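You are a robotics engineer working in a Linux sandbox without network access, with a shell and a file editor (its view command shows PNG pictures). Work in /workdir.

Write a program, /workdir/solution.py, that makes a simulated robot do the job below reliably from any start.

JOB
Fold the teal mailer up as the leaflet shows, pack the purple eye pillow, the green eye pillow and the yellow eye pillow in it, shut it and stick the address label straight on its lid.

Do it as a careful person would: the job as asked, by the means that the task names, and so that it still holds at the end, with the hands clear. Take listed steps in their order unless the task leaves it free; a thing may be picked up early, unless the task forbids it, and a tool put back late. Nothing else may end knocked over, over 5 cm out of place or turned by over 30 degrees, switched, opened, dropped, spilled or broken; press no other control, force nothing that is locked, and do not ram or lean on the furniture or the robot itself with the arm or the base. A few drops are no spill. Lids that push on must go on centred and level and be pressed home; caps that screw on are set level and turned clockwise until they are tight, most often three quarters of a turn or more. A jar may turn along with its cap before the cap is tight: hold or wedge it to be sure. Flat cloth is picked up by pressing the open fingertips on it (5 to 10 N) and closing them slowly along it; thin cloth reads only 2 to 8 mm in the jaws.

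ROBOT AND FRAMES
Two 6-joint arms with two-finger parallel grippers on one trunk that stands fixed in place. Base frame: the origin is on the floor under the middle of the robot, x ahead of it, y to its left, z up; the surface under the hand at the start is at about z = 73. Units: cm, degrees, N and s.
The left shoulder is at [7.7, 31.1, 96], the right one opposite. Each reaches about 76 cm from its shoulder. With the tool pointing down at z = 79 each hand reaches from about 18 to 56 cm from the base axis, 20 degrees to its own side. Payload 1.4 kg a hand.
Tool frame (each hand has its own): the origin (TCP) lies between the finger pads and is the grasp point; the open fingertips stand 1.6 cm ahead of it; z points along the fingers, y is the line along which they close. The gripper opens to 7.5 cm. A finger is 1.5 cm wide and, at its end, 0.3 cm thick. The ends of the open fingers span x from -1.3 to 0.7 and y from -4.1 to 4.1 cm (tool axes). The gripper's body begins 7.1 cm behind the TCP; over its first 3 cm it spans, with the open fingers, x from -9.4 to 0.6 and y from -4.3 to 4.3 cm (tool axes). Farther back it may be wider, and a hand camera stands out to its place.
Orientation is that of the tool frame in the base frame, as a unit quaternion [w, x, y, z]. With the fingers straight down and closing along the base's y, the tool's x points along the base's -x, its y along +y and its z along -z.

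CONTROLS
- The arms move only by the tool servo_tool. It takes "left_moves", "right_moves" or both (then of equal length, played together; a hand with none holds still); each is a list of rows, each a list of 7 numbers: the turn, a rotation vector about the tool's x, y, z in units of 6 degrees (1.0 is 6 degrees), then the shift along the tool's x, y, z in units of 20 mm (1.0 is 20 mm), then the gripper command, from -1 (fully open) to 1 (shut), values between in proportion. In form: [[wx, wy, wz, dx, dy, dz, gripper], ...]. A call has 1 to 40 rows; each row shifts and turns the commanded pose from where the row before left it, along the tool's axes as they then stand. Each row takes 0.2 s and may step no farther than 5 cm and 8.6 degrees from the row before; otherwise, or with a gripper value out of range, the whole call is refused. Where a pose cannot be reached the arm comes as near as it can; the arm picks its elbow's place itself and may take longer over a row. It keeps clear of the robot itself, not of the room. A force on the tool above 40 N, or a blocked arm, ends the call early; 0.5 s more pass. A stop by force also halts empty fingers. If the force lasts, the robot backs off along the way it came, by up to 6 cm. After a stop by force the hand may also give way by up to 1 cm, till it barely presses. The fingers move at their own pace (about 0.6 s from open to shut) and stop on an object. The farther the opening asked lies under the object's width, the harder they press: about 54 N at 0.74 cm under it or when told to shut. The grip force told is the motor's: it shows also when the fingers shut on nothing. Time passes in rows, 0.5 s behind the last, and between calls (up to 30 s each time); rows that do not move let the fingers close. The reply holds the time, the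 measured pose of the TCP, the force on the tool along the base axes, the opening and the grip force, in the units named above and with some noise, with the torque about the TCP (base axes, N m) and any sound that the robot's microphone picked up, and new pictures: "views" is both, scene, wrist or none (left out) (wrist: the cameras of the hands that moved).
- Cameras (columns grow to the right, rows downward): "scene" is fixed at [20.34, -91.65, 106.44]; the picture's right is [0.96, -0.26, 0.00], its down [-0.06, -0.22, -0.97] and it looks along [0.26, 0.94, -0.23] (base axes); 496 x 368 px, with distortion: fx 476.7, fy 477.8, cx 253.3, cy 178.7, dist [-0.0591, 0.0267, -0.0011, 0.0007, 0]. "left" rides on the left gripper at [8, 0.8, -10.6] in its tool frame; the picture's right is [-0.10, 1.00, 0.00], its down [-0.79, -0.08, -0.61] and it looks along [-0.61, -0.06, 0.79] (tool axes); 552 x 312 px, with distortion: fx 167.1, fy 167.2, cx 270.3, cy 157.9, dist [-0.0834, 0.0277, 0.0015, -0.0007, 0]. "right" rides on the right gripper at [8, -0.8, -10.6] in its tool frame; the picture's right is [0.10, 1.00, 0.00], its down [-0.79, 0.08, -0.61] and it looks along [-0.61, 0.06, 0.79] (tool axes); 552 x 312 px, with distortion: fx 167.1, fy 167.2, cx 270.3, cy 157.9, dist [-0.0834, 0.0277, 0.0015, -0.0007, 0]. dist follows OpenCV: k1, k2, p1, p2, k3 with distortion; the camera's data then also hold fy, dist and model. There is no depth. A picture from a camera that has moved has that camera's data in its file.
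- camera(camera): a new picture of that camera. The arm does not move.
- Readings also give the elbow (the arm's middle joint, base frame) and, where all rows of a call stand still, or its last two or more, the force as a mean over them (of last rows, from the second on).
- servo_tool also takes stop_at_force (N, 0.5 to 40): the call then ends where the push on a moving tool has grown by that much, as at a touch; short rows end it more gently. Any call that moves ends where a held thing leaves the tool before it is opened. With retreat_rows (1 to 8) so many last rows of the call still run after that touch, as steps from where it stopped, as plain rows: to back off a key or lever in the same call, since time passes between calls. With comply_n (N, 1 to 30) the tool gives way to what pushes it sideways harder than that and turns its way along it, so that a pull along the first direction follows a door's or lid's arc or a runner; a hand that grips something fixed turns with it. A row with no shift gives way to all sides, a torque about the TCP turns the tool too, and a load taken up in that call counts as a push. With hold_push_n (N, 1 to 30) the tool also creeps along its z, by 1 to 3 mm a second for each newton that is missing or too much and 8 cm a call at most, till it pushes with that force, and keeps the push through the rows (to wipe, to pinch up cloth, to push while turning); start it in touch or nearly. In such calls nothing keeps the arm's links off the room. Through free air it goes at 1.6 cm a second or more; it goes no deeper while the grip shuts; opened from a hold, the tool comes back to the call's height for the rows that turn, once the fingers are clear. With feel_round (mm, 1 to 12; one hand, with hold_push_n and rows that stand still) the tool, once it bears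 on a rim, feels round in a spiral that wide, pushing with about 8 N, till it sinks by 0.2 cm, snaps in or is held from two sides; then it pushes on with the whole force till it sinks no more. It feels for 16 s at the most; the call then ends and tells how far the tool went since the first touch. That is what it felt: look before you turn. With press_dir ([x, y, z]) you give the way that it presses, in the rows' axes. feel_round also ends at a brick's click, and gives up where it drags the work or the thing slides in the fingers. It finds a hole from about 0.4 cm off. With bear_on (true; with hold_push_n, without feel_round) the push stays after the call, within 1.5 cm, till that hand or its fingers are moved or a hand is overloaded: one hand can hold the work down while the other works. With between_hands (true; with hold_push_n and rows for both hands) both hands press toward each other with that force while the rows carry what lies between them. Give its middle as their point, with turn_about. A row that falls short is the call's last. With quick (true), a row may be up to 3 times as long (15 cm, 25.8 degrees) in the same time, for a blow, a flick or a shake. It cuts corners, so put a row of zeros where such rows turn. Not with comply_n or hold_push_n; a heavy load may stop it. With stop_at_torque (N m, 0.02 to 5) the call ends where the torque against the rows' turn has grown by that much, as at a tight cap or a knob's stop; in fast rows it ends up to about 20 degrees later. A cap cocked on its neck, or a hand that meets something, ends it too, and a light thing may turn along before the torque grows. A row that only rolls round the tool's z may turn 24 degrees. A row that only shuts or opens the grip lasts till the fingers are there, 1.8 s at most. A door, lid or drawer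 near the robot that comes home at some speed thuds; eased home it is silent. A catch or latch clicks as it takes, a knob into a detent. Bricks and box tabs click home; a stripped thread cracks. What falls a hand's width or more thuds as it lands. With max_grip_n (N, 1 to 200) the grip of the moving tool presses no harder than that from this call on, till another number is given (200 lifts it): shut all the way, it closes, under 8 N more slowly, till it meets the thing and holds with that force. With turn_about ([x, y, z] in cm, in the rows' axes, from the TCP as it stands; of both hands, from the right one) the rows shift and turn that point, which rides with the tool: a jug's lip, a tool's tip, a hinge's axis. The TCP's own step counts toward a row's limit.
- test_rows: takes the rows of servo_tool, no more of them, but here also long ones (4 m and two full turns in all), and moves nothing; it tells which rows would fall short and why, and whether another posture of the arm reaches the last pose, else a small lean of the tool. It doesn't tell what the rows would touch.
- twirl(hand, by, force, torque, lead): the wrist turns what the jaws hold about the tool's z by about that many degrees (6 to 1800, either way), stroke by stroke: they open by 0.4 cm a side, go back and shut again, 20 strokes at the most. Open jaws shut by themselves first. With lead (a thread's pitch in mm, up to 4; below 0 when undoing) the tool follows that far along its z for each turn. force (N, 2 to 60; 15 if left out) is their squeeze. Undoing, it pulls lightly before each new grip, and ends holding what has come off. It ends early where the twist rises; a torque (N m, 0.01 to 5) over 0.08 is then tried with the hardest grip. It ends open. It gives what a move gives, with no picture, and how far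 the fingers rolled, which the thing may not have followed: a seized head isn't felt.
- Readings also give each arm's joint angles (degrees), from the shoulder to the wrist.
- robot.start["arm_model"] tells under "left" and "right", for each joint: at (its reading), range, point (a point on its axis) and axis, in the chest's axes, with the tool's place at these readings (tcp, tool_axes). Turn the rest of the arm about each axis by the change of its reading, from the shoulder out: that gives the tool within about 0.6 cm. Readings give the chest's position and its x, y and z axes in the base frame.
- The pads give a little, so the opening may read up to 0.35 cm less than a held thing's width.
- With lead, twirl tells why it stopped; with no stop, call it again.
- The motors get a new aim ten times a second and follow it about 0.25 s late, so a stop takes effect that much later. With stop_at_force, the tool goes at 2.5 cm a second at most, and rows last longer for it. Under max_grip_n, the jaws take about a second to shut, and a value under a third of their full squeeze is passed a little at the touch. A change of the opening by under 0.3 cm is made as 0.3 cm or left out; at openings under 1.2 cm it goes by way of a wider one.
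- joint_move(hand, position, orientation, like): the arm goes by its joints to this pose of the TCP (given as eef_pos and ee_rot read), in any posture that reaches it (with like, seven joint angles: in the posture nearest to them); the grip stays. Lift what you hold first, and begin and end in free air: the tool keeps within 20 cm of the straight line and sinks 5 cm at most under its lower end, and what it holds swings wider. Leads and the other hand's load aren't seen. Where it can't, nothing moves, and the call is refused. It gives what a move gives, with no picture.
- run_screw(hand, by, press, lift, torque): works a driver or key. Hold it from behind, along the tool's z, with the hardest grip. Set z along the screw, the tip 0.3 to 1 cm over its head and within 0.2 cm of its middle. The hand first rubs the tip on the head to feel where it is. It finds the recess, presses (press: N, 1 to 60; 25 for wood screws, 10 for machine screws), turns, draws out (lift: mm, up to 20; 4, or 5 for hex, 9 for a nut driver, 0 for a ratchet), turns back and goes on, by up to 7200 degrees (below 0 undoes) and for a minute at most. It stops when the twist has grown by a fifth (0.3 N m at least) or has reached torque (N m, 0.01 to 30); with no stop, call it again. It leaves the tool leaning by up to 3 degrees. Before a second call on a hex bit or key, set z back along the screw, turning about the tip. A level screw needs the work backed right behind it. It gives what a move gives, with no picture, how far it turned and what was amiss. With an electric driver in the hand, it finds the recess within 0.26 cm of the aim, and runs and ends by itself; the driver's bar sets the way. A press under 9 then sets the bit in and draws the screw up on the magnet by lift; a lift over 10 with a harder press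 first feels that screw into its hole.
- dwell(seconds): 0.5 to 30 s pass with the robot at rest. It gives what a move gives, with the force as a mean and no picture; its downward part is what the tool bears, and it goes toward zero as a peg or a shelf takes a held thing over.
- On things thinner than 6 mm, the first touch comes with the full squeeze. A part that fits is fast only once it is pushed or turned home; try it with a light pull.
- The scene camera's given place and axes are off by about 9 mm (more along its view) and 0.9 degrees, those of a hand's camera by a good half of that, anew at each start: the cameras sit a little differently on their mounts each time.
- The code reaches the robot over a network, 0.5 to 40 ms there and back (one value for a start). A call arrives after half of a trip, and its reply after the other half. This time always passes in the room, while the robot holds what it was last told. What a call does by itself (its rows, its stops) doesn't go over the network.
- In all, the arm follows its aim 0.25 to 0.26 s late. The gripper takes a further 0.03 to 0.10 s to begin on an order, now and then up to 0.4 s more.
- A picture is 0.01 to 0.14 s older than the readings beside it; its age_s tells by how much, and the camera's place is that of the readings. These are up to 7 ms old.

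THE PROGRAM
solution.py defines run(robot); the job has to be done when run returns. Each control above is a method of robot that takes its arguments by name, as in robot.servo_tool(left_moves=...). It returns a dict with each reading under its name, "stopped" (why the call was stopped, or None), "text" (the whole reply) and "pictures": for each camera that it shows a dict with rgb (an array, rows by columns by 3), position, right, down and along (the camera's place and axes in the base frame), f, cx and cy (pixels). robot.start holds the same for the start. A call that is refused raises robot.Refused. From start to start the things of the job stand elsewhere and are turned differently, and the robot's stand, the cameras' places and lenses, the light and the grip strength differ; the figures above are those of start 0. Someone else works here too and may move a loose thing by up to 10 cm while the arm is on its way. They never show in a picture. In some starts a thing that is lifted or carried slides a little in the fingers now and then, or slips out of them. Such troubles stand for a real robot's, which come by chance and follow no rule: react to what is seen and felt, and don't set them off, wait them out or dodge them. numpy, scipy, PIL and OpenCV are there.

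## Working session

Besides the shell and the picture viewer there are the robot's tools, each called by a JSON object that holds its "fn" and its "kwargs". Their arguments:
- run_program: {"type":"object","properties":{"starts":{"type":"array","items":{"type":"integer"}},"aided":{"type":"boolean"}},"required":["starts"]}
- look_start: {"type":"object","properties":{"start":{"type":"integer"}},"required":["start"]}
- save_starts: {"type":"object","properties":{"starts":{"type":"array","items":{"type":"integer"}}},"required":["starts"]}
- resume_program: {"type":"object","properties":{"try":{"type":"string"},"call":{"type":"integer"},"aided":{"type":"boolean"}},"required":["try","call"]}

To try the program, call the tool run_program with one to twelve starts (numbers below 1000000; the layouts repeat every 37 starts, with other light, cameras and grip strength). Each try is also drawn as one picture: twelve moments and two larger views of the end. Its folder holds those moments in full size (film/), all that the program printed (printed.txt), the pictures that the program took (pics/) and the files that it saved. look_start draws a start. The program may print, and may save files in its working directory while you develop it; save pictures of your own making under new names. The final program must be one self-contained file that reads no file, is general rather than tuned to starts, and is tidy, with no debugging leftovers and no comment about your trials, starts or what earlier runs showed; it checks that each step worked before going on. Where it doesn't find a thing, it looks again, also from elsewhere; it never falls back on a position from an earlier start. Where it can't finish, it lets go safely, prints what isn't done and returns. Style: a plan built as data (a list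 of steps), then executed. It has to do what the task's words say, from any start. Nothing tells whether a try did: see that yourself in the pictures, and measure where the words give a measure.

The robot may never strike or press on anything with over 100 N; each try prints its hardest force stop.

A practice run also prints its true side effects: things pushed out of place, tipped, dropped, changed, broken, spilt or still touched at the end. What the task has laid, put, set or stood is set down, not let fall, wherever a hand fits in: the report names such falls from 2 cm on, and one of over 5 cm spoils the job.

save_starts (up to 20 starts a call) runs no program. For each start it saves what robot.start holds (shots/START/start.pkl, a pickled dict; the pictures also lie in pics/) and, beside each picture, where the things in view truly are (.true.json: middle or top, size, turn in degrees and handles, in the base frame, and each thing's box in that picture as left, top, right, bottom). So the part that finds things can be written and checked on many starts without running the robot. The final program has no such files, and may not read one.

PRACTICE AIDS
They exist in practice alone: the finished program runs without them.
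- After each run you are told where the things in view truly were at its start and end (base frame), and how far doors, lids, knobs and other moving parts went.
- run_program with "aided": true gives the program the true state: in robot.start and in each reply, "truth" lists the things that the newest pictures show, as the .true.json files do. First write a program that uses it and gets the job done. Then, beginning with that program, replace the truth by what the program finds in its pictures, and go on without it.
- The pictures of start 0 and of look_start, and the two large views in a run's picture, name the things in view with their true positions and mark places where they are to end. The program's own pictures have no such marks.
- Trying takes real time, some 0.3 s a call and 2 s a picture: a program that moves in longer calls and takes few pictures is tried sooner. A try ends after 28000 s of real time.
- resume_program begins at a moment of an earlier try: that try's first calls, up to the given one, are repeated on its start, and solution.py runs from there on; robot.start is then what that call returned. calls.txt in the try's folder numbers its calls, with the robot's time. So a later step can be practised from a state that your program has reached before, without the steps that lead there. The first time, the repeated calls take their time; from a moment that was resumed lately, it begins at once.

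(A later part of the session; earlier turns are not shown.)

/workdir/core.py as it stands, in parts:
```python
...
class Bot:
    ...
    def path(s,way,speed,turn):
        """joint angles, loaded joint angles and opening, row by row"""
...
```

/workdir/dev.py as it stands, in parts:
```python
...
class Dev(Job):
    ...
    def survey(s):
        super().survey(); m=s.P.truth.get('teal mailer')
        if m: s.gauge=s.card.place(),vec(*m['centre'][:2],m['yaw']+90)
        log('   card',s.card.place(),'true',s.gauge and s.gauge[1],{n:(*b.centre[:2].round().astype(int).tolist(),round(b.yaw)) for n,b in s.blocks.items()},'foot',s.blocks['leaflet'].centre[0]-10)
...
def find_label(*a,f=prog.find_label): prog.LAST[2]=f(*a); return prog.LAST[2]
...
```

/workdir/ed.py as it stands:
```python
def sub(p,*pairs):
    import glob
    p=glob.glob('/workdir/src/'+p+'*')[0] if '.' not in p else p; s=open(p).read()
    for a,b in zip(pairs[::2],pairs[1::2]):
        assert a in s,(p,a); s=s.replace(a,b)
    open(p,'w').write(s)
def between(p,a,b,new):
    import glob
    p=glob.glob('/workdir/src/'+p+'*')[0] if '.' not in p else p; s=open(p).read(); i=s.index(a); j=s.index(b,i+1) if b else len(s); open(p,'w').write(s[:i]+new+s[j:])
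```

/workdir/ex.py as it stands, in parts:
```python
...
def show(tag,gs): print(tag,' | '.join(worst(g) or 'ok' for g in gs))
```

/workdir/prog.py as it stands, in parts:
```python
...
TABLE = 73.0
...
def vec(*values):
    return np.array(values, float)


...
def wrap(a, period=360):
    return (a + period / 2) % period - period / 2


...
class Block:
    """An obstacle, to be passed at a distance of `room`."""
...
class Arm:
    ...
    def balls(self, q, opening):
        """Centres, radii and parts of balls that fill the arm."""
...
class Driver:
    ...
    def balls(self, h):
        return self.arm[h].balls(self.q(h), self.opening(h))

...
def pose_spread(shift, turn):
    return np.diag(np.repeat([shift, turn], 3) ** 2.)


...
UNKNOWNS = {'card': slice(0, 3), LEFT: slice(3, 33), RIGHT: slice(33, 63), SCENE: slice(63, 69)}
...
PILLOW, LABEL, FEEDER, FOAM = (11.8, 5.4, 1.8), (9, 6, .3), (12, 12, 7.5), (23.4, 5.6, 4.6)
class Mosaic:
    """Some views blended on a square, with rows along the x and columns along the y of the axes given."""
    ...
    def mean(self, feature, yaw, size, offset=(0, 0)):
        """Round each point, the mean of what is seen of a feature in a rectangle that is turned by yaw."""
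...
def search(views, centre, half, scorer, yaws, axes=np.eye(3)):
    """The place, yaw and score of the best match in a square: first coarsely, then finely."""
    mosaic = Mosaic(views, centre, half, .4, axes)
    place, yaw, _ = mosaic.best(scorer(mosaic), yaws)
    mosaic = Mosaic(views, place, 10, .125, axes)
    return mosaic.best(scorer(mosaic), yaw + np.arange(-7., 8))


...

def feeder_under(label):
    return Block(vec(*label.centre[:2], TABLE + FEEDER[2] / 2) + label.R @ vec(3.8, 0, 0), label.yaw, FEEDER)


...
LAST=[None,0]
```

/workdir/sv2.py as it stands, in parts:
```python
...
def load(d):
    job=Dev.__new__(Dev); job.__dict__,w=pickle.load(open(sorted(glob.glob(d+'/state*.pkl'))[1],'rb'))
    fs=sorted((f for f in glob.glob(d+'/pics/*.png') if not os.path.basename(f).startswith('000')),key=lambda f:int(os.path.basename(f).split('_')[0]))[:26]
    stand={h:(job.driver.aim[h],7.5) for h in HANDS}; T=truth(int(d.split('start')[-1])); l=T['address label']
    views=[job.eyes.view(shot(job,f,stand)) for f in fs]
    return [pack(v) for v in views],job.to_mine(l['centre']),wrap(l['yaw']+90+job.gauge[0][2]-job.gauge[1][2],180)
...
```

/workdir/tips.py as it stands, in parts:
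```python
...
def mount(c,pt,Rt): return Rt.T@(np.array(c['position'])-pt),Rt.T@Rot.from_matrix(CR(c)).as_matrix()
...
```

```bash
cd /workdir; cat src/9_plan.py; cat sv2.py t17.py; cat build.py P.py R.py; cat dev.py 2>/dev/null | head -220
```

```text
# ---------------------------------------------------------------- the plan

# A stage has its steps and, afterwards, the steps that take the hands off. When a step fails, the hands let go, the
# card is looked at and the stage starts anew, unless the test in `done` tells that its work is done by then.
Stage = collections.namedtuple('Stage', 'name steps afterwards done', defaults=([], None))
PLAN = [
    Stage('find the things', [('survey',), ('choose_sites',)]),
    Stage('clear the work place', [('clear_pillows',)], [('home', LEFT)]),
    Stage('lay the mailer straight', [('lay_straight',)]),
    Stage('raise the back wall', [('prise', 'left wing', 19.6, 9.7, 5.34, (-35, -45), 38, 11), ('raise_back',)],
          done=('bent', 'back', 45)),
    Stage('crease the back wall', [('crease_back',)]),
    Stage('slide the mailer back', [('carry_by_lid',)], [('home', RIGHT)]),
    Stage('fold the front and the right side',
          [('clamp_front',), ('fold_ear', LEFT, 'back'), ('fold_ear', LEFT, 'front'), ('tap_back',), ('hold_ears',),
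           ('fold_ear', RIGHT, 'back'), ('fold_ear', RIGHT, 'front'), ('clear_wing', RIGHT), ('lock_side', RIGHT)],
          [('off_side', LEFT), ('home', LEFT), ('seat_side', RIGHT), ('off_side', RIGHT)], ('locked', RIGHT)),
    Stage('fold the left side',
          [('take_tray', LEFT, 1.5, 1, -38, 12), ('fold_ear', LEFT, 'back'), ('fold_ear', LEFT, 'front'),
           ('clear_wing', LEFT), ('lock_side', LEFT)],
          [('off_side', LEFT), ('home', LEFT), ('slide_tray', 'pack', 1), ('off_side', RIGHT), ('home', RIGHT)],
          ('locked', LEFT)),
    *[Stage(f'pack the {colour} eye pillow', [('pack', colour)]) for colour in COLOURS],
    Stage('fold the flaps of the lid',
          [('home', LEFT), ('take_tray', 'lid', -1, 3, -42, 10), ('fold_tuck',), ('start_wing', LEFT),
           ('fold_wing', LEFT), ('off_side', RIGHT), ('start_wing', RIGHT), ('fold_wing', RIGHT),
           ('off_wing', RIGHT, 0, 2), ('crease_lid',)], done=('bent', 'lid', 18)),
    Stage('tuck the lid in', [('bend_tuck',), ('lower_lid',), ('press_lid',)], done=('bent', 'lid', 64)),
    Stage('press the lid home', [('press_home',)], [('home', LEFT)]),
    Stage('take the label', [('take_label',)]),
    Stage('stick the label on', [('lay_label',), ('press_label',), ('check_label',)]),
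    Stage('take the hands away', [('home', *HANDS)]),
]
ATTEMPTS = 3


def do_steps(job, steps):
    """Gives the trouble, if there is any."""
    try:
        for name, *arguments in steps:
            getattr(job, name)(*arguments)
    except (Trouble, job.driver.robot.Refused) as trouble:
        return trouble
    return None


def do_stage(job, stage):
    """Gives the last trouble if the stage has not worked in the end."""
    trouble = do_steps(job, stage.steps)
    for _ in range(ATTEMPTS - 1):
        if not trouble:
            break
        trouble = do_steps(job, [('recover',)])
        if not trouble and stage.done and getattr(job, stage.done[0])(*stage.done[1:]):
            return None
        trouble = trouble or do_steps(job, stage.steps)
    return trouble or do_steps(job, stage.afterwards) and do_steps(job, [('recover',)])


def run(robot):
    job = Job(robot)
    for i, stage in enumerate(PLAN):
        trouble = do_stage(job, stage)
        if trouble:
            job.give_up()
            print(f'Could not {stage.name}: {trouble}. Not done: ' + ', '.join(rest.name for rest in PLAN[i:]) + '.')
            return
    print('The mailer is folded, packed, shut and labelled.')
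"""survey views of earlier runs, with the label's true place in my frame"""
from dev import *
import json
from PIL import Image
def truth(s):
    T={}
    for f in glob.glob(f'/workdir/shots/{s%37}/pics/*.true.json'):
        d=json.load(open(f)); d=d['things'] if isinstance(d,dict) else d
        T.update({t['name']:t for t in d})
    return T
def picture(f):
    p=json.load(open(f[:-4]+'.json')); p['rgb']=np.array(Image.open(f).convert('RGB')); return p
def shot(job,f,stand):
    cam=f[:-4].split('_')[-1]; s=Shot.__new__(Shot); s.camera,s.picture,s.stand=cam,picture(f),dict(stand)
    if cam!=SCENE:
        (eye,axes),(o,t)=given_pose(s.picture),job.eyes.mount[cam]; R=axes@t.T; s.stand[cam]=(job.arm[cam].inverse(eye-R@o,R),stand[cam][1])
    return s
def load(d):
    job=Dev.__new__(Dev); job.__dict__,w=pickle.load(open(sorted(glob.glob(d+'/state*.pkl'))[1],'rb'))
    fs=sorted((f for f in glob.glob(d+'/pics/*.png') if not os.path.basename(f).startswith('000')),key=lambda f:int(os.path.basename(f).split('_')[0]))[:26]
    stand={h:(job.driver.aim[h],7.5) for h in HANDS}; T=truth(int(d.split('start')[-1])); l=T['address label']
    views=[job.eyes.view(shot(job,f,stand)) for f in fs]
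    return [pack(v) for v in views],job.to_mine(l['centre']),wrap(l['yaw']+90+job.gauge[0][2]-job.gauge[1][2],180)
if __name__=='__main__':
    D={}
    for d in sorted(glob.glob('runs/*')):
        if os.path.exists(d+'/log.txt') and '   card [' in open(d+'/log.txt').read():
            try: D[d[5:]]=load(d)
            except Exception as e: print(d,repr(e)[:80])
    pickle.dump(D,open('/tmp/survey.pkl','wb')); print(len(D))
from dev import *
D=pickle.load(open('/tmp/survey.pkl','rb')); rows=[]
for k in sys.argv[1:]:
    views,c,yaw=D[k]; row=[]
    for v in map(unpack,views):
        if v.shows(c[None])[0]:
            m=Mosaic([v],c+rot(EZ,yaw)@vec(3,0,0),13,.2,rot(EZ,yaw)); row.append(np.uint8(np.clip(np.exp(m.light)-10,0,255))[::-1,::-1,::-1])
    rows.append(np.hstack((row+[row[0]*0]*12)[:12])); print(k,len(row),end='; ')
cv2.imwrite('v/a.png',np.vstack(rows))
import glob,sys
def text(): return ''.join(open(f).read() for f in sorted(glob.glob('/workdir/src/[0-9]*.py'))).rstrip()+'\n'
t=text(); open('/workdir/prog.py','w').write(t.replace("        if best[0] > 2.5:\n","        LAST[1] = best[0]\n        if best[0] > 2.5:\n")+'LAST=[None,0]\n')
if 'final' in sys.argv: open('/workdir/solution.py','w').write(t)
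import sys; sys.path.insert(0,'/workdir')
from dev import *
def run(robot): play(robot)
import sys; sys.path.insert(0,'/workdir')
from dev import *
def run(robot): play(robot,resume=auto(robot,RUN),until=UNTIL,attempts=ATT)
"""Development wrapper: logging, truth comparison, resuming."""
import sys,pickle,glob,time,traceback,os
sys.path.insert(0,'/workdir')
import prog
from prog import *
np.set_printoptions(precision=1,suppress=True,linewidth=200)
TRUE={'front':'front wall','back':'back wall','lid':'lid','tuck':'tuck flap'}
for w in HANDS: TRUE.update({f'{w} front ear':w+' front ear',f'{w} back ear':w+' back ear',f'{w} outer':w+' outer wall',f'{w} top':w+' wall top',f'{w} inner':w+' inner wall',f'{w} wing':w+' lid wing'})
def short(n): return n if ' ' not in n else n[0].upper()+''.join(w[0] for w in n.split()[1:])
def log(*a):
    with open('log.txt','a') as f: print(*[round(x,2) if isinstance(x,float) else x for x in a],file=f)
class Proxy:
    loud=30
    def __init__(s,robot,n=0): s.r=robot; s.start=robot.start; s.Refused=robot.Refused; s.n=n; s.truth={}; s.pillows=[]; s.pics=0; s.clock=robot.start['clock']; s.said=set(); s.was={}
    def __getattr__(s,name):
        def call(**k):
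            s.n+=1; r=getattr(s.r,name)(**k); s.clock=r.get('clock',s.clock); s.pics+=len(r.get('pictures') or ()) if name=='camera' else 0
            if name=='camera':
                T=r.get('truth') or []; T=T['things'] if isinstance(T,dict) else T
                s.truth.update({t['name'].replace('teal mailer ',''):t for t in T}); s.pillows=[t for t in T if t['name']=='eye pillow']
                for t in T:
                    if t['name'] in('address label','foam insert') and 'centre' in t:
                        if norm(vec(*t['centre'])-s.was.setdefault(t['name'],t['centre']))>.5: log('    MOVED',t['name'],s.was[t['name']],t['centre']); s.was[t['name']]=t['centre']
            if r.get('stopped'): log('    STOP',r['stopped'][:70],'of',len(k.get('left_moves') or k.get('right_moves') or ()))
            for h in HANDS:
                if name=='servo_tool' and h+'_moves' in k and norm(vec(*r[h+'_ft_force']))>s.loud: log(f'    force[{s.n}]',h,vec(*r[h+'_ft_force']).round())
            for l in r['text'].split('\n'):
                if any(w in l for w in('leant','click','thud','crack','out of reach','fell short','struck')) and l not in s.said: log('    !!',l[:130]); s.said.add(l)
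            return r
        return call
class Dev(Job):
    gauge=None; extra=True
    @property
    def P(s): return s.driver.robot
    def true_place(s):
        m=s.P.truth.get('teal mailer')
        if m and s.gauge:
            e,t=s.gauge; return np.r_[e[:2]+(rot(EZ,e[2]-t[2])@vec(*(vec(*m['centre'][:2])-t[:2]),0))[:2],wrap(m['yaw']+90+e[2]-t[2])]
    def to_mine(s,p):
        e,t=s.gauge; return vec(*e[:2],0)+rot(EZ,e[2]-t[2])@(vec(*p)-vec(*t[:2],0))
    def survey(s):
        super().survey(); m=s.P.truth.get('teal mailer')
        if m: s.gauge=s.card.place(),vec(*m['centre'][:2],m['yaw']+90)
        log('   card',s.card.place(),'true',s.gauge and s.gauge[1],{n:(*b.centre[:2].round().astype(int).tolist(),round(b.yaw)) for n,b in s.blocks.items()},'foot',s.blocks['leaflet'].centre[0]-10)
    def choose_sites(s): super().choose_sites(); log('   sites',{k:v.tolist() for k,v in s.sites.items()})
    def views(s,*cams): s.P.truth={}; s.seen=super().views(*cams); return s.seen
    def look(s,*hands,aim=None,**k):
        before,unsure,rivals=s.card,dict(s.unsure),s.rivals; t0=time.process_time(); ok=super().look(*hands,aim=aim,**k); T=s.P.truth; tp=s.true_place(); f=prog.LAST[0]
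        ang={n:T[k]['now'] for n,k in TRUE.items() if k in T}
        txt=' '.join(f'{short(n)}={ang[n]:.0f}'+(f'({s.card.angle[n]:.0f})' if abs(ang[n]-s.card.angle[n])>3.5 else '') if n in ang else f'{short(n)}=?{s.card.angle[n]:.0f}' for n in NAMES[1:] if (abs(ang[n])>3 or abs(s.card.angle[n])>3 if n in ang else not T and abs(s.card.angle[n])>3) and not(n in ang and 'top' in n or n in ang and abs(ang[n]-90)<6 and abs(s.card.angle[n]-90)<6 and n in TRAY and s.card.angle[n.split()[0]+' outer' if ' ' in n else 'left outer']>80))
        tilt=T.get('teal mailer',{}).get('tilt',0)
        log(f'   look#{s.P.pics-len(s.seen)}',''.join(h[0] for h in hands),'' if ok else 'UNSEEN',f'{f.matched}/{f.missed}',s.card.place(),'err' if tp is not None else '',(s.card.place()-tp) if tp is not None else '',f'tilt {tilt}' if tilt>1 else '',txt,('off '+str(s.arm[aim].offset)) if aim and norm(s.arm[aim].offset)>.25 else '')
        pickle.dump(dict(card=before,rivals=rivals,unsure=unsure,after=s.card,views=[pack(v) for v in s.seen],fitted=[(v.p,v.R) for v in f.views],true=(tp,ang)),open(f'look{s.P.pics-len(s.seen):03d}.pkl','wb'))
        return ok
    def note(s,tag,*hands,cams=(SCENE,)):
        """extra pictures and the true state, without the program learning from them"""
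        s.P.truth={}; n=s.P.pics
        for c in cams: s.eyes.shoot(c)
        T=s.P.truth; log(f'   note#{n}',tag,s.true_place(),T.get('teal mailer',{}).get('tilt'),' '.join(f'{short(n)}={T[k]["now"]:.0f}' for n,k in TRUE.items() if k in T and abs(T[k]['now'])>3 and not(n in TRAY and abs(T[k]['now']-90)<(3 if 'ear' in n or 'left' in n else 0.0))))
        for h in hands: w=s.way[h]; log('      ',h,'err',s.driver.point(h,w.at)-w.p,'rot',np.degrees(to_rotvec(s.driver.pose(h)[1]@w.R.T)),'o',s.driver.opening(h),'F',vec(*s.driver.last[h+'_ft_force']).round(),*(('q',s.driver.q(h).round()) if Arm.margin(s.driver.q(h))<10 else ()))
    def trace(s,step,*args,cams=(SCENE,RIGHT),skip=0):
        move=s.driver.move; n=[0]
        def traced(ways,*a,**k):
            move(ways,*a,**k); n[0]+=1
            if n[0]>skip: s.note(f'{step} {n[0]}',*ways,cams=cams)
        s.driver.move=traced
        try: getattr(s,step)(*args)
        except Trouble as e: log('  TROUBLE',e)
        finally: del s.driver.move
    def gap(s,h,e):
        o=super().gap(h,e); s.gaps.append(o); return o
    def hold_down(s,*a):
        super().hold_down(*a); w=s.way[RIGHT]; log('   pin err',s.driver.point(RIGHT,w.at)-w.p)
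    def pinch_up(s,h,way,*a):
        ok=super().pinch_up(h,way,*a); log('   pinch',ok,s.gaps); s.gaps=[]; return ok
    def route(s,h,goal,opening):
        v=super().route(h,goal,opening)
        if prog.LAST[1]>.3: log('   route short',prog.LAST[1])
        return v
    def see_pillow(s,c):
        ok=super().see_pillow(c); b=s.blocks[c]; t=min(s.P.pillows,key=lambda t:norm(s.to_mine(t['centre'])-b.centre),default=None) if s.gauge else None
        log(f'   pillow#{s.P.pics-1}',c,ok,b.centre,round(b.yaw),*(('err',b.centre-s.to_mine(t['centre']),round(wrap(b.yaw-t['yaw']-90,180)),'tilt',t['tilt']) if t else ())); return ok
    def see_label(s):
        ok=super().see_label(); b=s.blocks['label']; t=s.P.truth.get('address label')
        log(f'   label#{s.P.pics-1}',ok,b.centre,round(b.yaw),*(('err',b.centre-s.to_mine(t['centre']),round(wrap(b.yaw-t['yaw']-90,180))) if t and s.gauge else ())); return ok
    def carry_pillow(s,c,way,goal): ok=super().carry_pillow(c,way,goal); log('   carried',c,way.p,'->',goal.p,ok,s.gaps); s.gaps=[]; return ok
    def shut_side(s,h):
        s.note('rolled',h,cams=(SCENE,h)); s.gaps=[]
        try: super().shut_side(h)
        finally: log('   shut',s.gaps); s.gaps=[]
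    def latch_side(s,h):
        super().latch_side(h); log('   latch',s.gaps); s.gaps=[]; s.note('latched',h,cams=(SCENE,h))
    def seat_side(s,h): super().seat_side(h); s.note('seated',h,cams=(SCENE,h))
    def see_hold(s):
        h=s.held[RIGHT]; ok=super().see_hold(); log(f'   hold#{s.P.pics-1}',bool(ok),vec(*h),'->',vec(*s.held[RIGHT]),'label',{k:v for k,v in s.P.truth.get('address label',{}).items() if k in('yaw','tilt')}); return ok
    def check_label(s):
        try: super().check_label()
        finally:
            t,f=s.P.truth.get('address label'),prog.LAST[2]; o=on_lid(s.card,0)
            log(f'   LABEL#{s.P.pics-1}',f and((f.centre-o)@s.card.axes(),f.yaw),'true',t and s.gauge and((s.to_mine(t['centre'])-o)@s.card.axes(),round(wrap(t['yaw']+90+s.gauge[0][2]-s.gauge[1][2]-s.card.yaw,180),1),t['tilt'],t['foot_top_z']))
    def drag(s,c): log('   drag',c); super().drag(c)
def pack(v):
    v=copy.copy(v); v.rgb=np.float16(v.rgb); v.coarse=None; return v
def unpack(v):
    v=copy.copy(v); v.rgb=np.float32(v.rgb); return v
def find_label(*a,f=prog.find_label): prog.LAST[2]=f(*a); return prog.LAST[2]
prog.find_label=find_label
prog.LAST=[None,0,None]; _track=prog.track
def track(*a): prog.LAST[0]=_track(*a); return prog.LAST[0]
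prog.track=track
def dump(job,where):
    P=job.driver.robot; keep=job.driver.last; job.driver.robot=None; job.seen=None; job.driver.last={k:v for k,v in keep.items() if k not in('pictures','truth')}
    pickle.dump((job.__dict__,where),open(f'state{P.n:04d}.pkl','wb')); job.driver.robot=P; job.driver.last=keep
def play(robot,resume=None,until=None,cls=Dev,attempts=None,then=None):
    where=(0,0); t0=time.time()
    if resume:
        d,n=resume; job=cls.__new__(cls); job.__dict__,where=pickle.load(open(glob.glob(f'/workdir/runs/{d}/state{n:04d}.pkl')[0],'rb')); job.driver.robot=Proxy(robot,n)
    else: job=cls(Proxy(robot))
    job.gaps=[]; P=job.driver.robot; job.driver.__dict__.setdefault('adrift',set()); job.__dict__.setdefault('rivals',[]); job.__dict__.setdefault('clicks_before',{})
    if resume: job.driver.last=robot.start if 'left_eef_pos' in robot.start else job.driver.last
    if then: return then(job)
    for i,(name,steps,after,done) in enumerate(PLAN):
        if i<where[0]: continue
        if until is not None and i>until: break
        for attempt in range(attempts or ATTEMPTS):
            j=0
            try:
                if attempt: log('  RECOVER'); job.recover()
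                if attempt and done and getattr(job,done[0])(*done[1:]): log('  done already'); break
                for j,(step,*args) in enumerate(steps+after):
                    if not attempt and (i,j)<where: continue
                    dump(job,(i,j)); log(f'[{P.n}] t={P.clock:.0f} {i}.{j}',step,*[a for a in args if isinstance(a,str)]); job.gaps=[]; P.said=set()
                    getattr(job,step)(*args)
                    if job.gaps: log('   gaps',job.gaps)
                break
            except (Trouble,robot.Refused) as e:
                log('  TROUBLE',e,job.gaps); job.extra and job.note('trouble',cams=(SCENE,*HANDS))
                if j>=len(steps): job.recover(); break
            except Exception: log(traceback.format_exc()); print('crash',name); return
        else: print('gave up:',name); log('GAVE UP',round(time.time()-t0),'s real'); return
    dump(job,(i,0)); job.extra and job.note('end',cams=(SCENE,)); log(f'[{P.n}] END t={P.clock:.0f}',round(time.time()-t0),'s real')
def auto(robot,*runs):
    """the saved state that belongs to this resumed moment"""
    S=os.getcwd().split('_start')[-1]; best=(9e9,None)
    for r in runs:
        for f in glob.glob(f'/workdir/runs/{r}_start{S}/log.txt'):
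            for n,t in re.findall(r'^\[(\d+)\] t=(\d+)',open(f).read(),re.M): best=min(best,(abs(float(t)-robot.start['clock']),(f'{r}_start{S}',int(n))))
    log('resume',best); return best[1]
```

```bash
cd /workdir; ls /tmp/survey.pkl || python3 sv2.py; python3 - <<'E'
import pickle,sys
sys.path.insert(0,'.')
from dev import *
D=pickle.load(open('/tmp/survey.pkl','rb')); print(list(D))
E
python3 t17.py 124_start28 124_start31 124_start15 124_start19
```

```text
/tmp/survey.pkl
['080_start12', '080_start2', '080_start27', '080_start30', '080_start33', '080_start5', '089_start12', '089_start2', '089_start27', '089_start30', '089_start33', '089_start5', '091_start12', '091_start30', '091_start5', '097_start10', '097_start11', '097_start13', '097_start14', '097_start16', '097_start17', '097_start3', '097_start4', '097_start7', '097_start9', '106_start40', '106_start41', '106_start44', '106_start46', '106_start47', '106_start48', '106_start50', '106_start53', '106_start54', '106_start57', '106_start60', '106_start63', '124_start15', '124_start18', '124_start19', '124_start21', '124_start22', '124_start24', '124_start25', '124_start28', '124_start29', '124_start31', '124_start90', '124_start94']
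124_start28 9; 124_start31 10; 124_start15 14; 124_start19 11; 
```

View /workdir/v/a.png

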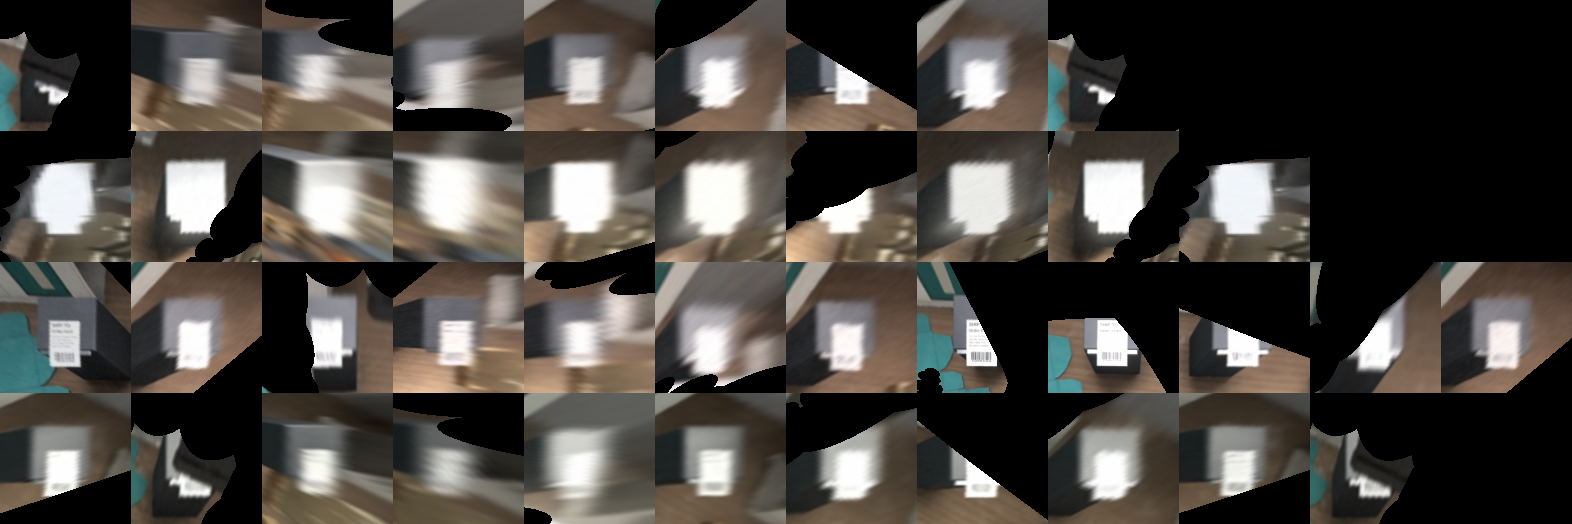

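```bash
cd /workdir; cp -r src old/src_c20; grep -n "hand_balls\|def shows\|self.mask\|def view" -n src/*.py; sed -n 1,60p src/4_sight.py; cat src/5_eyes.py
```

```text
src/2_arms.py:12:def hand_balls(opening, side):
src/2_arms.py:120:        hand, t = np.r_[hand_balls(opening, self.side), self.load], np.linspace(0, 1, 8)[:, None]
src/4_sight.py:53:    def shows(self, points):
src/5_eyes.py:63:    def view(self, shot, card=None):
src/7b_moves.py:146:    def views(self, *cameras):
# ---------------------------------------------------------------- seeing the mailer

def sample(image, pixels):
    x, y = np.float32(np.moveaxis(pixels, -1, 0))
    return cv2.remap(image, x, y, cv2.INTER_LINEAR, borderMode=cv2.BORDER_REPLICATE)


def tealness(rgb):
    return (np.minimum(rgb[..., 1], 1.15 * rgb[..., 2]) - rgb[..., 0]) / (rgb.mean(-1) + 15)


def pose_spread(shift, turn):
    return np.diag(np.repeat([shift, turn], 3) ** 2.)


class View:
    """A picture, its camera's pose, the covariance of that pose and the balls of the robot that may hide things."""

    def __init__(self, picture, p, R, covariance, balls):
        self.rgb = cv2.GaussianBlur(np.float32(picture['rgb']), (0, 0), .5)
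        self.focus, self.middle = vec(picture['f'], picture['fy']), vec(picture['cx'], picture['cy'])
        self.distortion, self.size = vec(*picture['dist']), vec(*self.rgb.shape[1::-1])
        self.p, self.R, self.covariance, self.balls = p, R, covariance, balls
        self.coarse = None

    def moved(self, error):
        view = copy.copy(self)
        view.p, view.R = self.p + error[:3], from_rotvec(np.radians(error[3:])) @ self.R
        view.coarse = None
        return view

    def project(self, points):
        X = (points - self.p) @ self.R
        x, y = np.moveaxis(X[..., :2] / np.maximum(X[..., 2:], .01), -1, 0)
        r, (k1, k2, p1, p2, k3) = np.minimum(x * x + y * y, 6), self.distortion
        scale = 1 + r * (k1 + r * (k2 + r * k3))
        return np.stack([x * scale + 2 * p1 * x * y + p2 * (r + 2 * x * x),
                         y * scale + p1 * (r + 2 * y * y) + 2 * p2 * x * y], -1) * self.focus + self.middle

    def rays(self, pixels):
        plane = (np.reshape(pixels, (-1, 1, 2)) - self.middle) / self.focus
        plane = cv2.undistortPointsIter(plane, np.eye(3), self.distortion, None, None, (3, 40, 1e-9))[:, 0]
        return unit(np.c_[plane, np.ones(len(plane))]) @ self.R.T

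    def hidden(self, rays, distance):
        """Whether the robot stands in these rays before that distance."""
        centres, radii, distance = self.balls[0] - self.p, self.balls[1] + .4, np.reshape(distance, (-1, 1))
        along = rays @ centres.T
        near = (along > 0) & (norm(centres) ** 2 - along ** 2 < radii ** 2) & (norm(centres) > radii + 2.5)
        at_shelf = self.p + rays * np.maximum((83.4 - self.p[2]) / np.minimum(rays[:, 2:], -1e-3), 0)
        return (near & (along - radii < distance)).any(1) | (at_shelf[:, 0] < 17.5) & (abs(at_shelf[:, 1]) < 42)

    def shows(self, points):
        pixels = self.project(points)
        inside = ((pixels > 4) & (pixels < self.size - 5)).all(-1) & ((points - self.p) @ self.R[:, 2] > 4)
        inside[inside] = ~self.hidden(unit(points[inside] - self.p), norm(points[inside] - self.p))
        return inside

    def evidence(self):
        """A coarse fan of rays, each with +1 if it shows teal, -1 if it shows something else, 0 if unknown."""
# ---------------------------------------------------------------- the cameras

SCENE = 'scene'
UNKNOWNS = {'card': slice(0, 3), LEFT: slice(3, 33), RIGHT: slice(33, 63), SCENE: slice(63, 69)}
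MOUNT_SPREAD = np.repeat([.5, .35], 3)
PRIOR = np.r_[3, 3, 6, ERROR_SPREAD, MOUNT_SPREAD, ERROR_SPREAD, MOUNT_SPREAD, [.8] * 3, [.7] * 3]
WOBBLE = {LEFT: pose_spread(.1, .28), RIGHT: pose_spread(.1, .28), SCENE: pose_spread(.02, .02)}


def given_pose(picture):
    return vec(*picture['position']), frame(picture['along'], x=picture['right'])


def pose_change(start, end):
    return np.r_[end[0] - start[0], np.degrees(to_rotvec(end[1] @ start[1].T))]


class Shot:
    """A picture, and how the arms stood for it."""

    def __init__(self, driver, camera, picture):
        self.camera, self.picture = camera, picture
        self.stand = {h: (driver.q(h), driver.opening(h)) for h in HANDS}


class Eyes:
    """Knows where the cameras truly are. It learns that, and the errors of the arms, from shots of the flat card."""

    def __init__(self, driver):
        self.driver, self.mount = driver, {}
        for h in HANDS:
            (p, R), (eye, axes) = driver.reading(h), given_pose(driver.robot.start['pictures'][h])
            self.mount[h] = (eye - p) @ R, R.T @ axes
        self.reset()

    def reset(self):
        self.errors, self.covariance = np.zeros(len(PRIOR)), np.diag(PRIOR ** 2)

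    def shoot(self, camera):
        return Shot(self.driver, camera, self.driver.robot.camera(camera=camera)['pictures'][camera])

    def pose(self, shot, errors):
        e = errors[UNKNOWNS[shot.camera]]
        if shot.camera == SCENE:
            (p, R), (offset, turn) = given_pose(shot.picture), (ZERO, np.eye(3))
        else:
            p, R = self.driver.arm[shot.camera].true(shot.stand[shot.camera][0], e[:-6])
            offset, turn = self.mount[shot.camera]
        return p + R @ (offset + e[-6:-3]), R @ from_rotvec(np.radians(e[-3:])) @ turn

    def pose_to_card(self, shot, errors, card):
        """The camera's pose with the card's own error moved over to it."""
        (p, R), back = self.pose(shot, errors), rot(EZ, -errors[2])
        return card.centre + back @ (p - card.centre - vec(*errors[:2], 0)), back @ R

    def slopes(self, shot, pose):
        """A pose that depends on the errors, and its derivatives."""
        now, H = pose(self.errors), np.zeros((6, len(PRIOR)))
        for i in np.r_[UNKNOWNS['card'], UNKNOWNS[shot.camera]]:
            H[:, i] = pose_change(now, pose(self.errors + .01 * np.eye(len(PRIOR))[i])) * 100
        return now, H

    def view(self, shot, card=None):
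        """The shot with its camera's pose: in the base frame or, while calibrating, relative to the card."""
        now, H = self.slopes(shot, lambda e: self.pose_to_card(shot, e, card) if card else self.pose(shot, e))
        balls = []
        for h, (q, opening) in shot.stand.items():
            balls.append(self.driver.arm[h].balls(q, opening)[:2])
            if h == shot.camera:
                p, R = self.driver.arm[h].true(q)
                centres = (balls[-1][0] - p) @ R - self.mount[h][0] - self.errors[UNKNOWNS[h]][-6:-3]
                balls[-1] = now[0] + centres @ self.mount[h][1] @ now[1].T, balls[-1][1]
        balls = [np.concatenate(column) for column in zip(*balls)]
        stretched = 1 if shot.camera == SCENE else ramp(shot.stand[shot.camera][0][2], 25, 12, 55, 1)
        return View(shot.picture, *now, H @ self.covariance @ H.T + stretched * WOBBLE[shot.camera], balls)

    def measure(self, shot, card):
        """Where a shot was taken from, going by the card's edges, and how much that tells; None if none are seen."""
        fit = Fit(card, [self.view(shot, card)], card_spread(.001, .001))
        told = fit.information[-6:, -6:]
        told = np.linalg.solve(np.eye(6) + told @ WOBBLE[shot.camera], told)
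        return (shot, (fit.views[0].p, fit.views[0].R), told) if fit.matched > 25 and fit.share > .6 else None

    def solve(self, measures, card, rounds):
        """Update the errors from these measures; gives how far each of them is off, in squared spreads."""
        for _ in range(rounds):
            told_all, pull, misses = np.diag(PRIOR ** -2), -self.errors / PRIOR ** 2, []
            for shot, seen, told in measures:
                now, H = self.slopes(shot, lambda e: self.pose_to_card(shot, e, card))
                miss = pose_change(now, seen)
                misses.append(miss @ told @ miss)
                weight = 1 / max(1, misses[-1] / 20) ** 2 if rounds > 1 else 1
                told_all, pull = told_all + weight * H.T @ told @ H, pull + weight * H.T @ told @ miss
            self.covariance = np.linalg.inv(told_all)
            self.errors = self.errors + self.covariance @ pull
        for h in HANDS:
            self.driver.recalibrate(h, self.errors[UNKNOWNS[h]][:-6])
        return vec(*misses)

    def calibrate(self, shots, card):
        """Gives the card's place and, for each shot, whether it agrees with the others."""
        self.reset()
        measures = []
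        for shot in shots:
            measures += filter(None, [self.measure(shot, card)])
            self.solve(measures, card, 1)
        self.solve(measures, card, 3)
        measures = list(filter(None, (self.measure(shot, card) for shot in shots)))
        agreeing = [m[0] for m, miss in zip(measures, self.solve(measures, card, 3)) if miss < 30]
        card, self.errors[:3] = card.copy(card.place() + self.errors[:3]), 0
        known = self.covariance[:, :3]
        self.covariance = self.covariance - known @ np.linalg.solve(known[:3], known.T)
        return card, [shot in agreeing for shot in shots]
```

```bash
cd /workdir; cat ed.py; cat > e1.py <<'E'
from ed import *
sub('5',"""                centres = (balls[-1][0] - p) @ R - self.mount[h][0] - self.errors[UNKNOWNS[h]][-6:-3]
                balls[-1] = now[0] + centres @ self.mount[h][1] @ now[1].T, balls[-1][1]
""","""                centres = np.r_[(balls[-1][0] - p) @ R, RAIL] - self.mount[h][0] - self.errors[UNKNOWNS[h]][-6:-3]
                balls[-1] = now[0] + centres @ self.mount[h][1] @ now[1].T, np.r_[balls[-1][1], [.6] * len(RAIL)]
""","""SCENE: pose_spread(.02, .02)}
""","""SCENE: pose_spread(.02, .02)}
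RAIL = vec(*itertools.product([0], (-3, -1.5, 0, 1.5, 3), [-6.4]))  # the fingers' rail, in the way of the hand's camera
""")
between('6',"def find_label(","def feeder_under(",'''def find_label(views, centre, half, axes=np.eye(3), on_feeder=False):
    """The label is brighter than what lies beyond each of its sides.

    On the feeder, whose top may be as bright, the feeder's own sides count too, and the end that juts out must show.
    """
    def scorer(mosaic):
        bright = mosaic.light.min(-1)
        white = np.clip((bright - np.percentile(bright[mosaic.seen], 50) - .1) / .3, 0, 1) if mosaic.seen.any() else 0

        def sides(yaw, *pieces):
            steps = []
            for u, v, length in pieces:
                out, size = (vec(0, np.sign(v)), (length, .5)) if v else (vec(np.sign(u), 0), (.5, length))
                (inner, _), (outer, seen) = (mosaic.mean(bright, yaw, size, (u, v) + d * out) for d in (-.25, .4))
                steps.append(np.tanh((inner - outer) * 3) * (seen > .3))
            return np.array(steps)

        def loose(yaw):
            label = sides(yaw, (4.5, 0, 5), (-4.5, 0, 5), (0, 3, 8), (0, -3, 8))
            return label.mean(0) + label.min(0) / 2

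        def fed(yaw):
            end = sides(yaw, (-4.5, 0, 5), (-3.4, 3, 1.6), (-3.4, -3, 1.6))
            label = sides(yaw, (4.5, 0, 5), (1.5, 3, 5), (1.5, -3, 5))
            feeder = np.abs(sides(yaw, (9.45, 0, 10), (4, 5.95, 9), (4, -5.95, 9)))
            return (end.mean(0) + label.mean(0) + feeder.mean(0)) / 2 * np.clip(2.5 * end.mean(0), 0, 1)

        return lambda yaw: (fed if on_feeder else loose)(yaw) * mosaic.mean(white, yaw, LABEL[:2])[0]

    place, yaw, score = search(views, centre, half, scorer, np.arange(-90., 90, 6), axes)
    LAST[1] = score
    return Block(place, yaw, LABEL, 2.5) if score > .2 else None


''')
sub('6',"mosaic = Mosaic(views, place, 10, .125, axes)","mosaic = Mosaic(views, place, 12, .125, axes)")
E
PYTHONPATH=. python3 e1.py; python3 build.py; time python3 sv2.py
cat > t18.py <<'E'
from dev import *
D=pickle.load(open('/tmp/survey.pkl','rb'))
for k,(views,c,yaw) in D.items():
    if sys.argv[1:] and not any(a in k for a in sys.argv[1:]): continue
    views=list(map(unpack,views)); out=[]
    for fed in (False,True):
        t=time.time(); l=prog.find_label.__kwdefaults__['f'](views,vec(50,-36,TABLE+7.5),30,np.eye(3),fed)
        out.append(f'{prog.LAST[1]:.2f} '+(f'{(l.centre-c)[:2]} {wrap(l.yaw-yaw,180):.0f}' if l else 'none')+f' {time.time()-t:.1f}s')
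    print(k,' | '.join(out))
E
time python3 t18.py
```

```text
def sub(p,*pairs):
    import glob
    p=glob.glob('/workdir/src/'+p+'*')[0] if '.' not in p else p; s=open(p).read()
    for a,b in zip(pairs[::2],pairs[1::2]):
        assert a in s,(p,a); s=s.replace(a,b)
    open(p,'w').write(s)
def between(p,a,b,new):
    import glob
    p=glob.glob('/workdir/src/'+p+'*')[0] if '.' not in p else p; s=open(p).read(); i=s.index(a); j=s.index(b,i+1) if b else len(s); open(p,'w').write(s[:i]+new+s[j:])
49
080_start12 1.16 [-0.   0.4] 1 2.2s | 0.96 [-0.   0.2] -3 3.8s
080_start2 1.23 [-0.1  0.2] -0 2.3s | 1.29 [-0.1  0. ] -1 3.9s
080_start27 1.43 [0.3 0.4] 0 2.2s | 1.37 [0.2 0.4] -1 3.8s
080_start30 1.13 [-0.2 -0. ] -1 2.2s | 1.30 [-0.2  0.1] -1 3.7s
080_start33 1.44 [-0.2  0.1] 0 2.3s | 1.36 [-0.2  0.1] -1 3.8s
080_start5 1.26 [0.1 0.1] -1 2.3s | 1.30 [0.2 0.2] -0 3.8s
089_start12 1.16 [-0.1  0.4] 1 2.1s | 0.96 [-0.1  0.1] -2 3.8s
089_start2 1.22 [-0.1  0.1] -0 2.3s | 1.28 [-0.1  0.1] -2 3.9s
089_start27 1.43 [0.3 0.4] -0 2.2s | 1.35 [0.2 0.4] -1 3.9s
089_start30 1.15 [-0.1  0.1] -0 2.3s | 1.30 [-0.1  0.1] -2 3.9s
089_start33 1.45 [-0.1  0.2] 0 2.3s | 1.36 [-0.3  0.2] -2 3.9s
089_start5 1.25 [0.2 0.1] -2 2.4s | 1.32 [0.2 0.2] -0 3.8s
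091_start12 1.16 [-0.1  0.4] 1 2.2s | 0.96 [-0.1  0.1] -2 3.8s
091_start30 1.14 [-0.1  0.1] -0 2.4s | 1.30 [-0.3  0.1] -1 3.9s
091_start5 1.25 [0.2 0.1] -1 2.4s | 1.30 [0.3 0.1] -0 4.0s
097_start10 0.86 [ 0.1 -0. ] -0 2.3s | 0.92 [ 0.1 -0. ] -0 3.9s
097_start11 0.78 [0.1 0.3] 1 2.3s | 1.07 [0.1 0.3] -0 3.8s
097_start13 0.97 [-0.1  0.4] 1 2.3s | 1.13 [0.1 0.2] -1 3.9s
097_start14 1.01 [ 0.5 -0. ] -2 2.2s | 0.94 [0.5 0.1] 2 3.9s
097_start16 1.27 [-0.1  0.3] 0 2.2s | 1.32 [-0.1  0.2] -2 3.9s
097_start17 1.37 [0.2 0.2] -1 2.3s | 1.40 [0.2 0.2] 0 4.0s
097_start3 1.42 [0.1 0.1] -0 2.2s | 1.35 [0.1 0.1] -2 3.8s
097_start4 0.94 [0.  0.3] 1 2.1s | 1.17 [0.1 0.3] -0 3.7s
097_start7 0.93 [-0.5  0. ] 4 2.3s | 1.04 [-0.3 -0.2] -1 3.9s
097_start9 1.49 [0.3 0.4] -1 2.3s | 1.41 [0.2 0.3] -1 3.9s
106_start40 0.57 [-1.2 -1. ] -82 2.3s | 0.94 [-0.   0.1] 1 3.8s
106_start41 1.43 [-0.1  0.4] 1 2.3s | 1.24 [-0.1  0.1] 1 3.8s
106_start44 1.45 [-0.2  0. ] 0 2.3s | 1.25 [-0.3 -0.1] 0 3.8s
106_start46 1.46 [0.2 0.5] -0 2.2s | 1.42 [0.1 0.3] -0 3.7s
106_start47 1.47 [-0.1  0.1] 0 2.2s | 1.19 [-0.1  0. ] -4 3.9s
106_start48 0.91 [0.1 0.4] 1 2.3s | 1.16 [0.1 0.3] -0 3.9s
106_start50 1.31 [-0.   0.4] -0 2.3s | 1.32 [0.1 0.4] -2 4.0s
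106_start53 1.30 [-0.   0.3] -0 2.4s | 1.33 [-0.   0.3] -0 4.3s
106_start54 1.43 [0.2 0.3] 1 2.4s | 1.40 [0.3 0.2] 1 4.1s
106_start57 1.32 [0.1 0.4] 0 2.7s | 1.33 [0.1 0.4] -1 3.9s
106_start60 0.87 [-0.5  0.4] 1 2.3s | 0.87 [-0.7  0.4] 0 3.8s
106_start63 0.69 [-0.3  0.3] 0 2.1s | 0.75 [-0.3  0.4] 1 3.8s
124_start15 1.46 [-0.2  0.1] -1 2.4s | 1.29 [-0.3  0.1] -2 3.9s
124_start18 0.64 [0.2 0.1] -3 2.3s | 1.04 [0.5 0.3] -2 4.1s
124_start19 0.93 [-0.3  0.2] -0 2.3s | 1.05 [-0.2  0.3] 1 3.9s
124_start21 1.42 [-0.1  0.1] 1 2.4s | 1.28 [-0.1  0.1] -1 3.9s
124_start22 1.31 [-0.2  0.2] -1 2.3s | 1.38 [-0.2  0.2] -2 3.8s
124_start24 1.47 [0.1 0.6] 1 2.2s | 1.31 [0.  0.5] -0 3.9s
124_start25 1.45 [-0.2  0.2] -0 2.4s | 1.39 [-0.2  0.1] -2 4.0s
124_start28 0.93 [-0.2 -0.2] -0 2.5s | 0.92 [-0.3  0.1] 1 4.0s
124_start29 1.30 [-0.2  0.1] -1 2.2s | 1.28 [-0.4 -0.1] -3 3.8s
124_start31 0.54 [-1.7  0.9] 87 2.2s | 0.98 [0.2 0.1] 0 4.0s
124_start90 1.44 [0.1 0.2] 1 2.3s | 1.16 [-0.1  0.2] 1 4.0s
124_start94 1.47 [0.2 0.3] 0 2.4s | 1.31 [0.2 0.2] 0 3.8s
real	0m21.355s
user	0m19.023s
sys	0m2.009s

real	5m4.618s
user	6m34.633s
sys	0m27.636s
```

```bash
cd /workdir; grep -n "settle" src/*.py | cut -c1-120; grep -n "def pillow_grip" -A32 src/7a_poses.py; grep -n "def raised" -A10 src/3_card.py
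```

```text
src/2_arms.py:289:    def settle(self, h, tolerance=.15):
src/8a_survey.py:194:        self.driver.settle(LEFT, .25)
src/8a_survey.py:205:                self.driver.settle(LEFT, .25)
src/8b_fold.py:46:        self.driver.settle(h, .2)
src/8b_fold.py:244:        self.driver.settle(LEFT, .2)
src/8c_finish.py:31:        self.driver.settle(LEFT, .2)
src/8c_finish.py:96:            self.driver.settle(h)
src/8c_finish.py:161:        self.driver.settle(RIGHT)
src/8c_finish.py:198:        self.driver.settle(RIGHT)
228:def pillow_grip(pillow, turn, tilt, along, lean, twist=0):
229-    p = pillow.centre + rot(EZ, pillow.yaw + turn) @ vec(along, 0, -.55 + 3 * abs(sind(lean)) + .5 * abs(sind(tilt)))
230-    return Way(p, rot(EZ, pillow.yaw + turn + twist) @ rot(EX, -lean) @ rot(EY, tilt) @ DOWN, 7.5, tip())
231-
232-
233-def pillow_balls(pillow, way):
234-    """Balls that fill a pillow, in the frame of the tool that has gripped it."""
235-    points = pillow.centre + vec(*itertools.product((-5, -2.5, 2.5, 5), (-1.8, 1.8), (0,))) @ pillow.R.T
236-    return np.c_[(points - way.point()) @ way.R, np.full((len(points), 2), (.9, FINGER))]
237-
238-
239-def stacked(card, level):
240-    return Block(card.at(1, 0, .3 + PILLOW[2] * (level + .5)), card.yaw + 90, PILLOW, 0)
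241-
242-
243-# The waypoints that decide where the card should lie for each part of the work.
244-
245-def flat_work(card):
246-    pinch = flat_pinch(card, 19.6, 9.7, 5.34, card.ori(-35), 6.6)
247-    return {LEFT: [pinch, rolled(card, pinch, 38), under_wing(card, 16.7),
248-                   *(under_lid(card, a) for a in (8, 25, 55, 90, 120, 146)), round_lid(card, 70)[0],
249-                   behind_wall(card, 59, out=8), *(behind_wall(card, a) for a in (70, 110, 156))],
250-            RIGHT: [pin(card, -3.5, -9.2, -12, -50), pin(card, -5.2, -14.8, 5, -35)]}
251-
252-
253-def front_work(card):
254-    card = card.copy(angles={'front': 86, 'back': 75})
255-    return {LEFT: [flat_pinch(card, -9.5, 10.5, 6.02, card.ori(), 7.3), ear_handle(card, 0, 2.2, 5),
256-                   ear_handle(card, 70), round_lid(card, 80)[0], ear_tips(card, 69), ear_tips(card, 87),
257-                   *(behind_ear(card, LEFT, wall, a) for wall in ('front', 'back') for a in (-26, 60, 160))],
258-            RIGHT: [pin(card, .5, -6, -22, -25), wall_clamp(card, 7.5), wall_clamp(card, 0)]}
259-
260-
117:    def raised(self):
118-        """A search tree of the points that stand off the table, or None."""
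119-        points = self.cloud()
120-        points = points[points[:, 2] > TABLE + .8]
121-        return cKDTree(points) if len(points) else None
122-
123-
```

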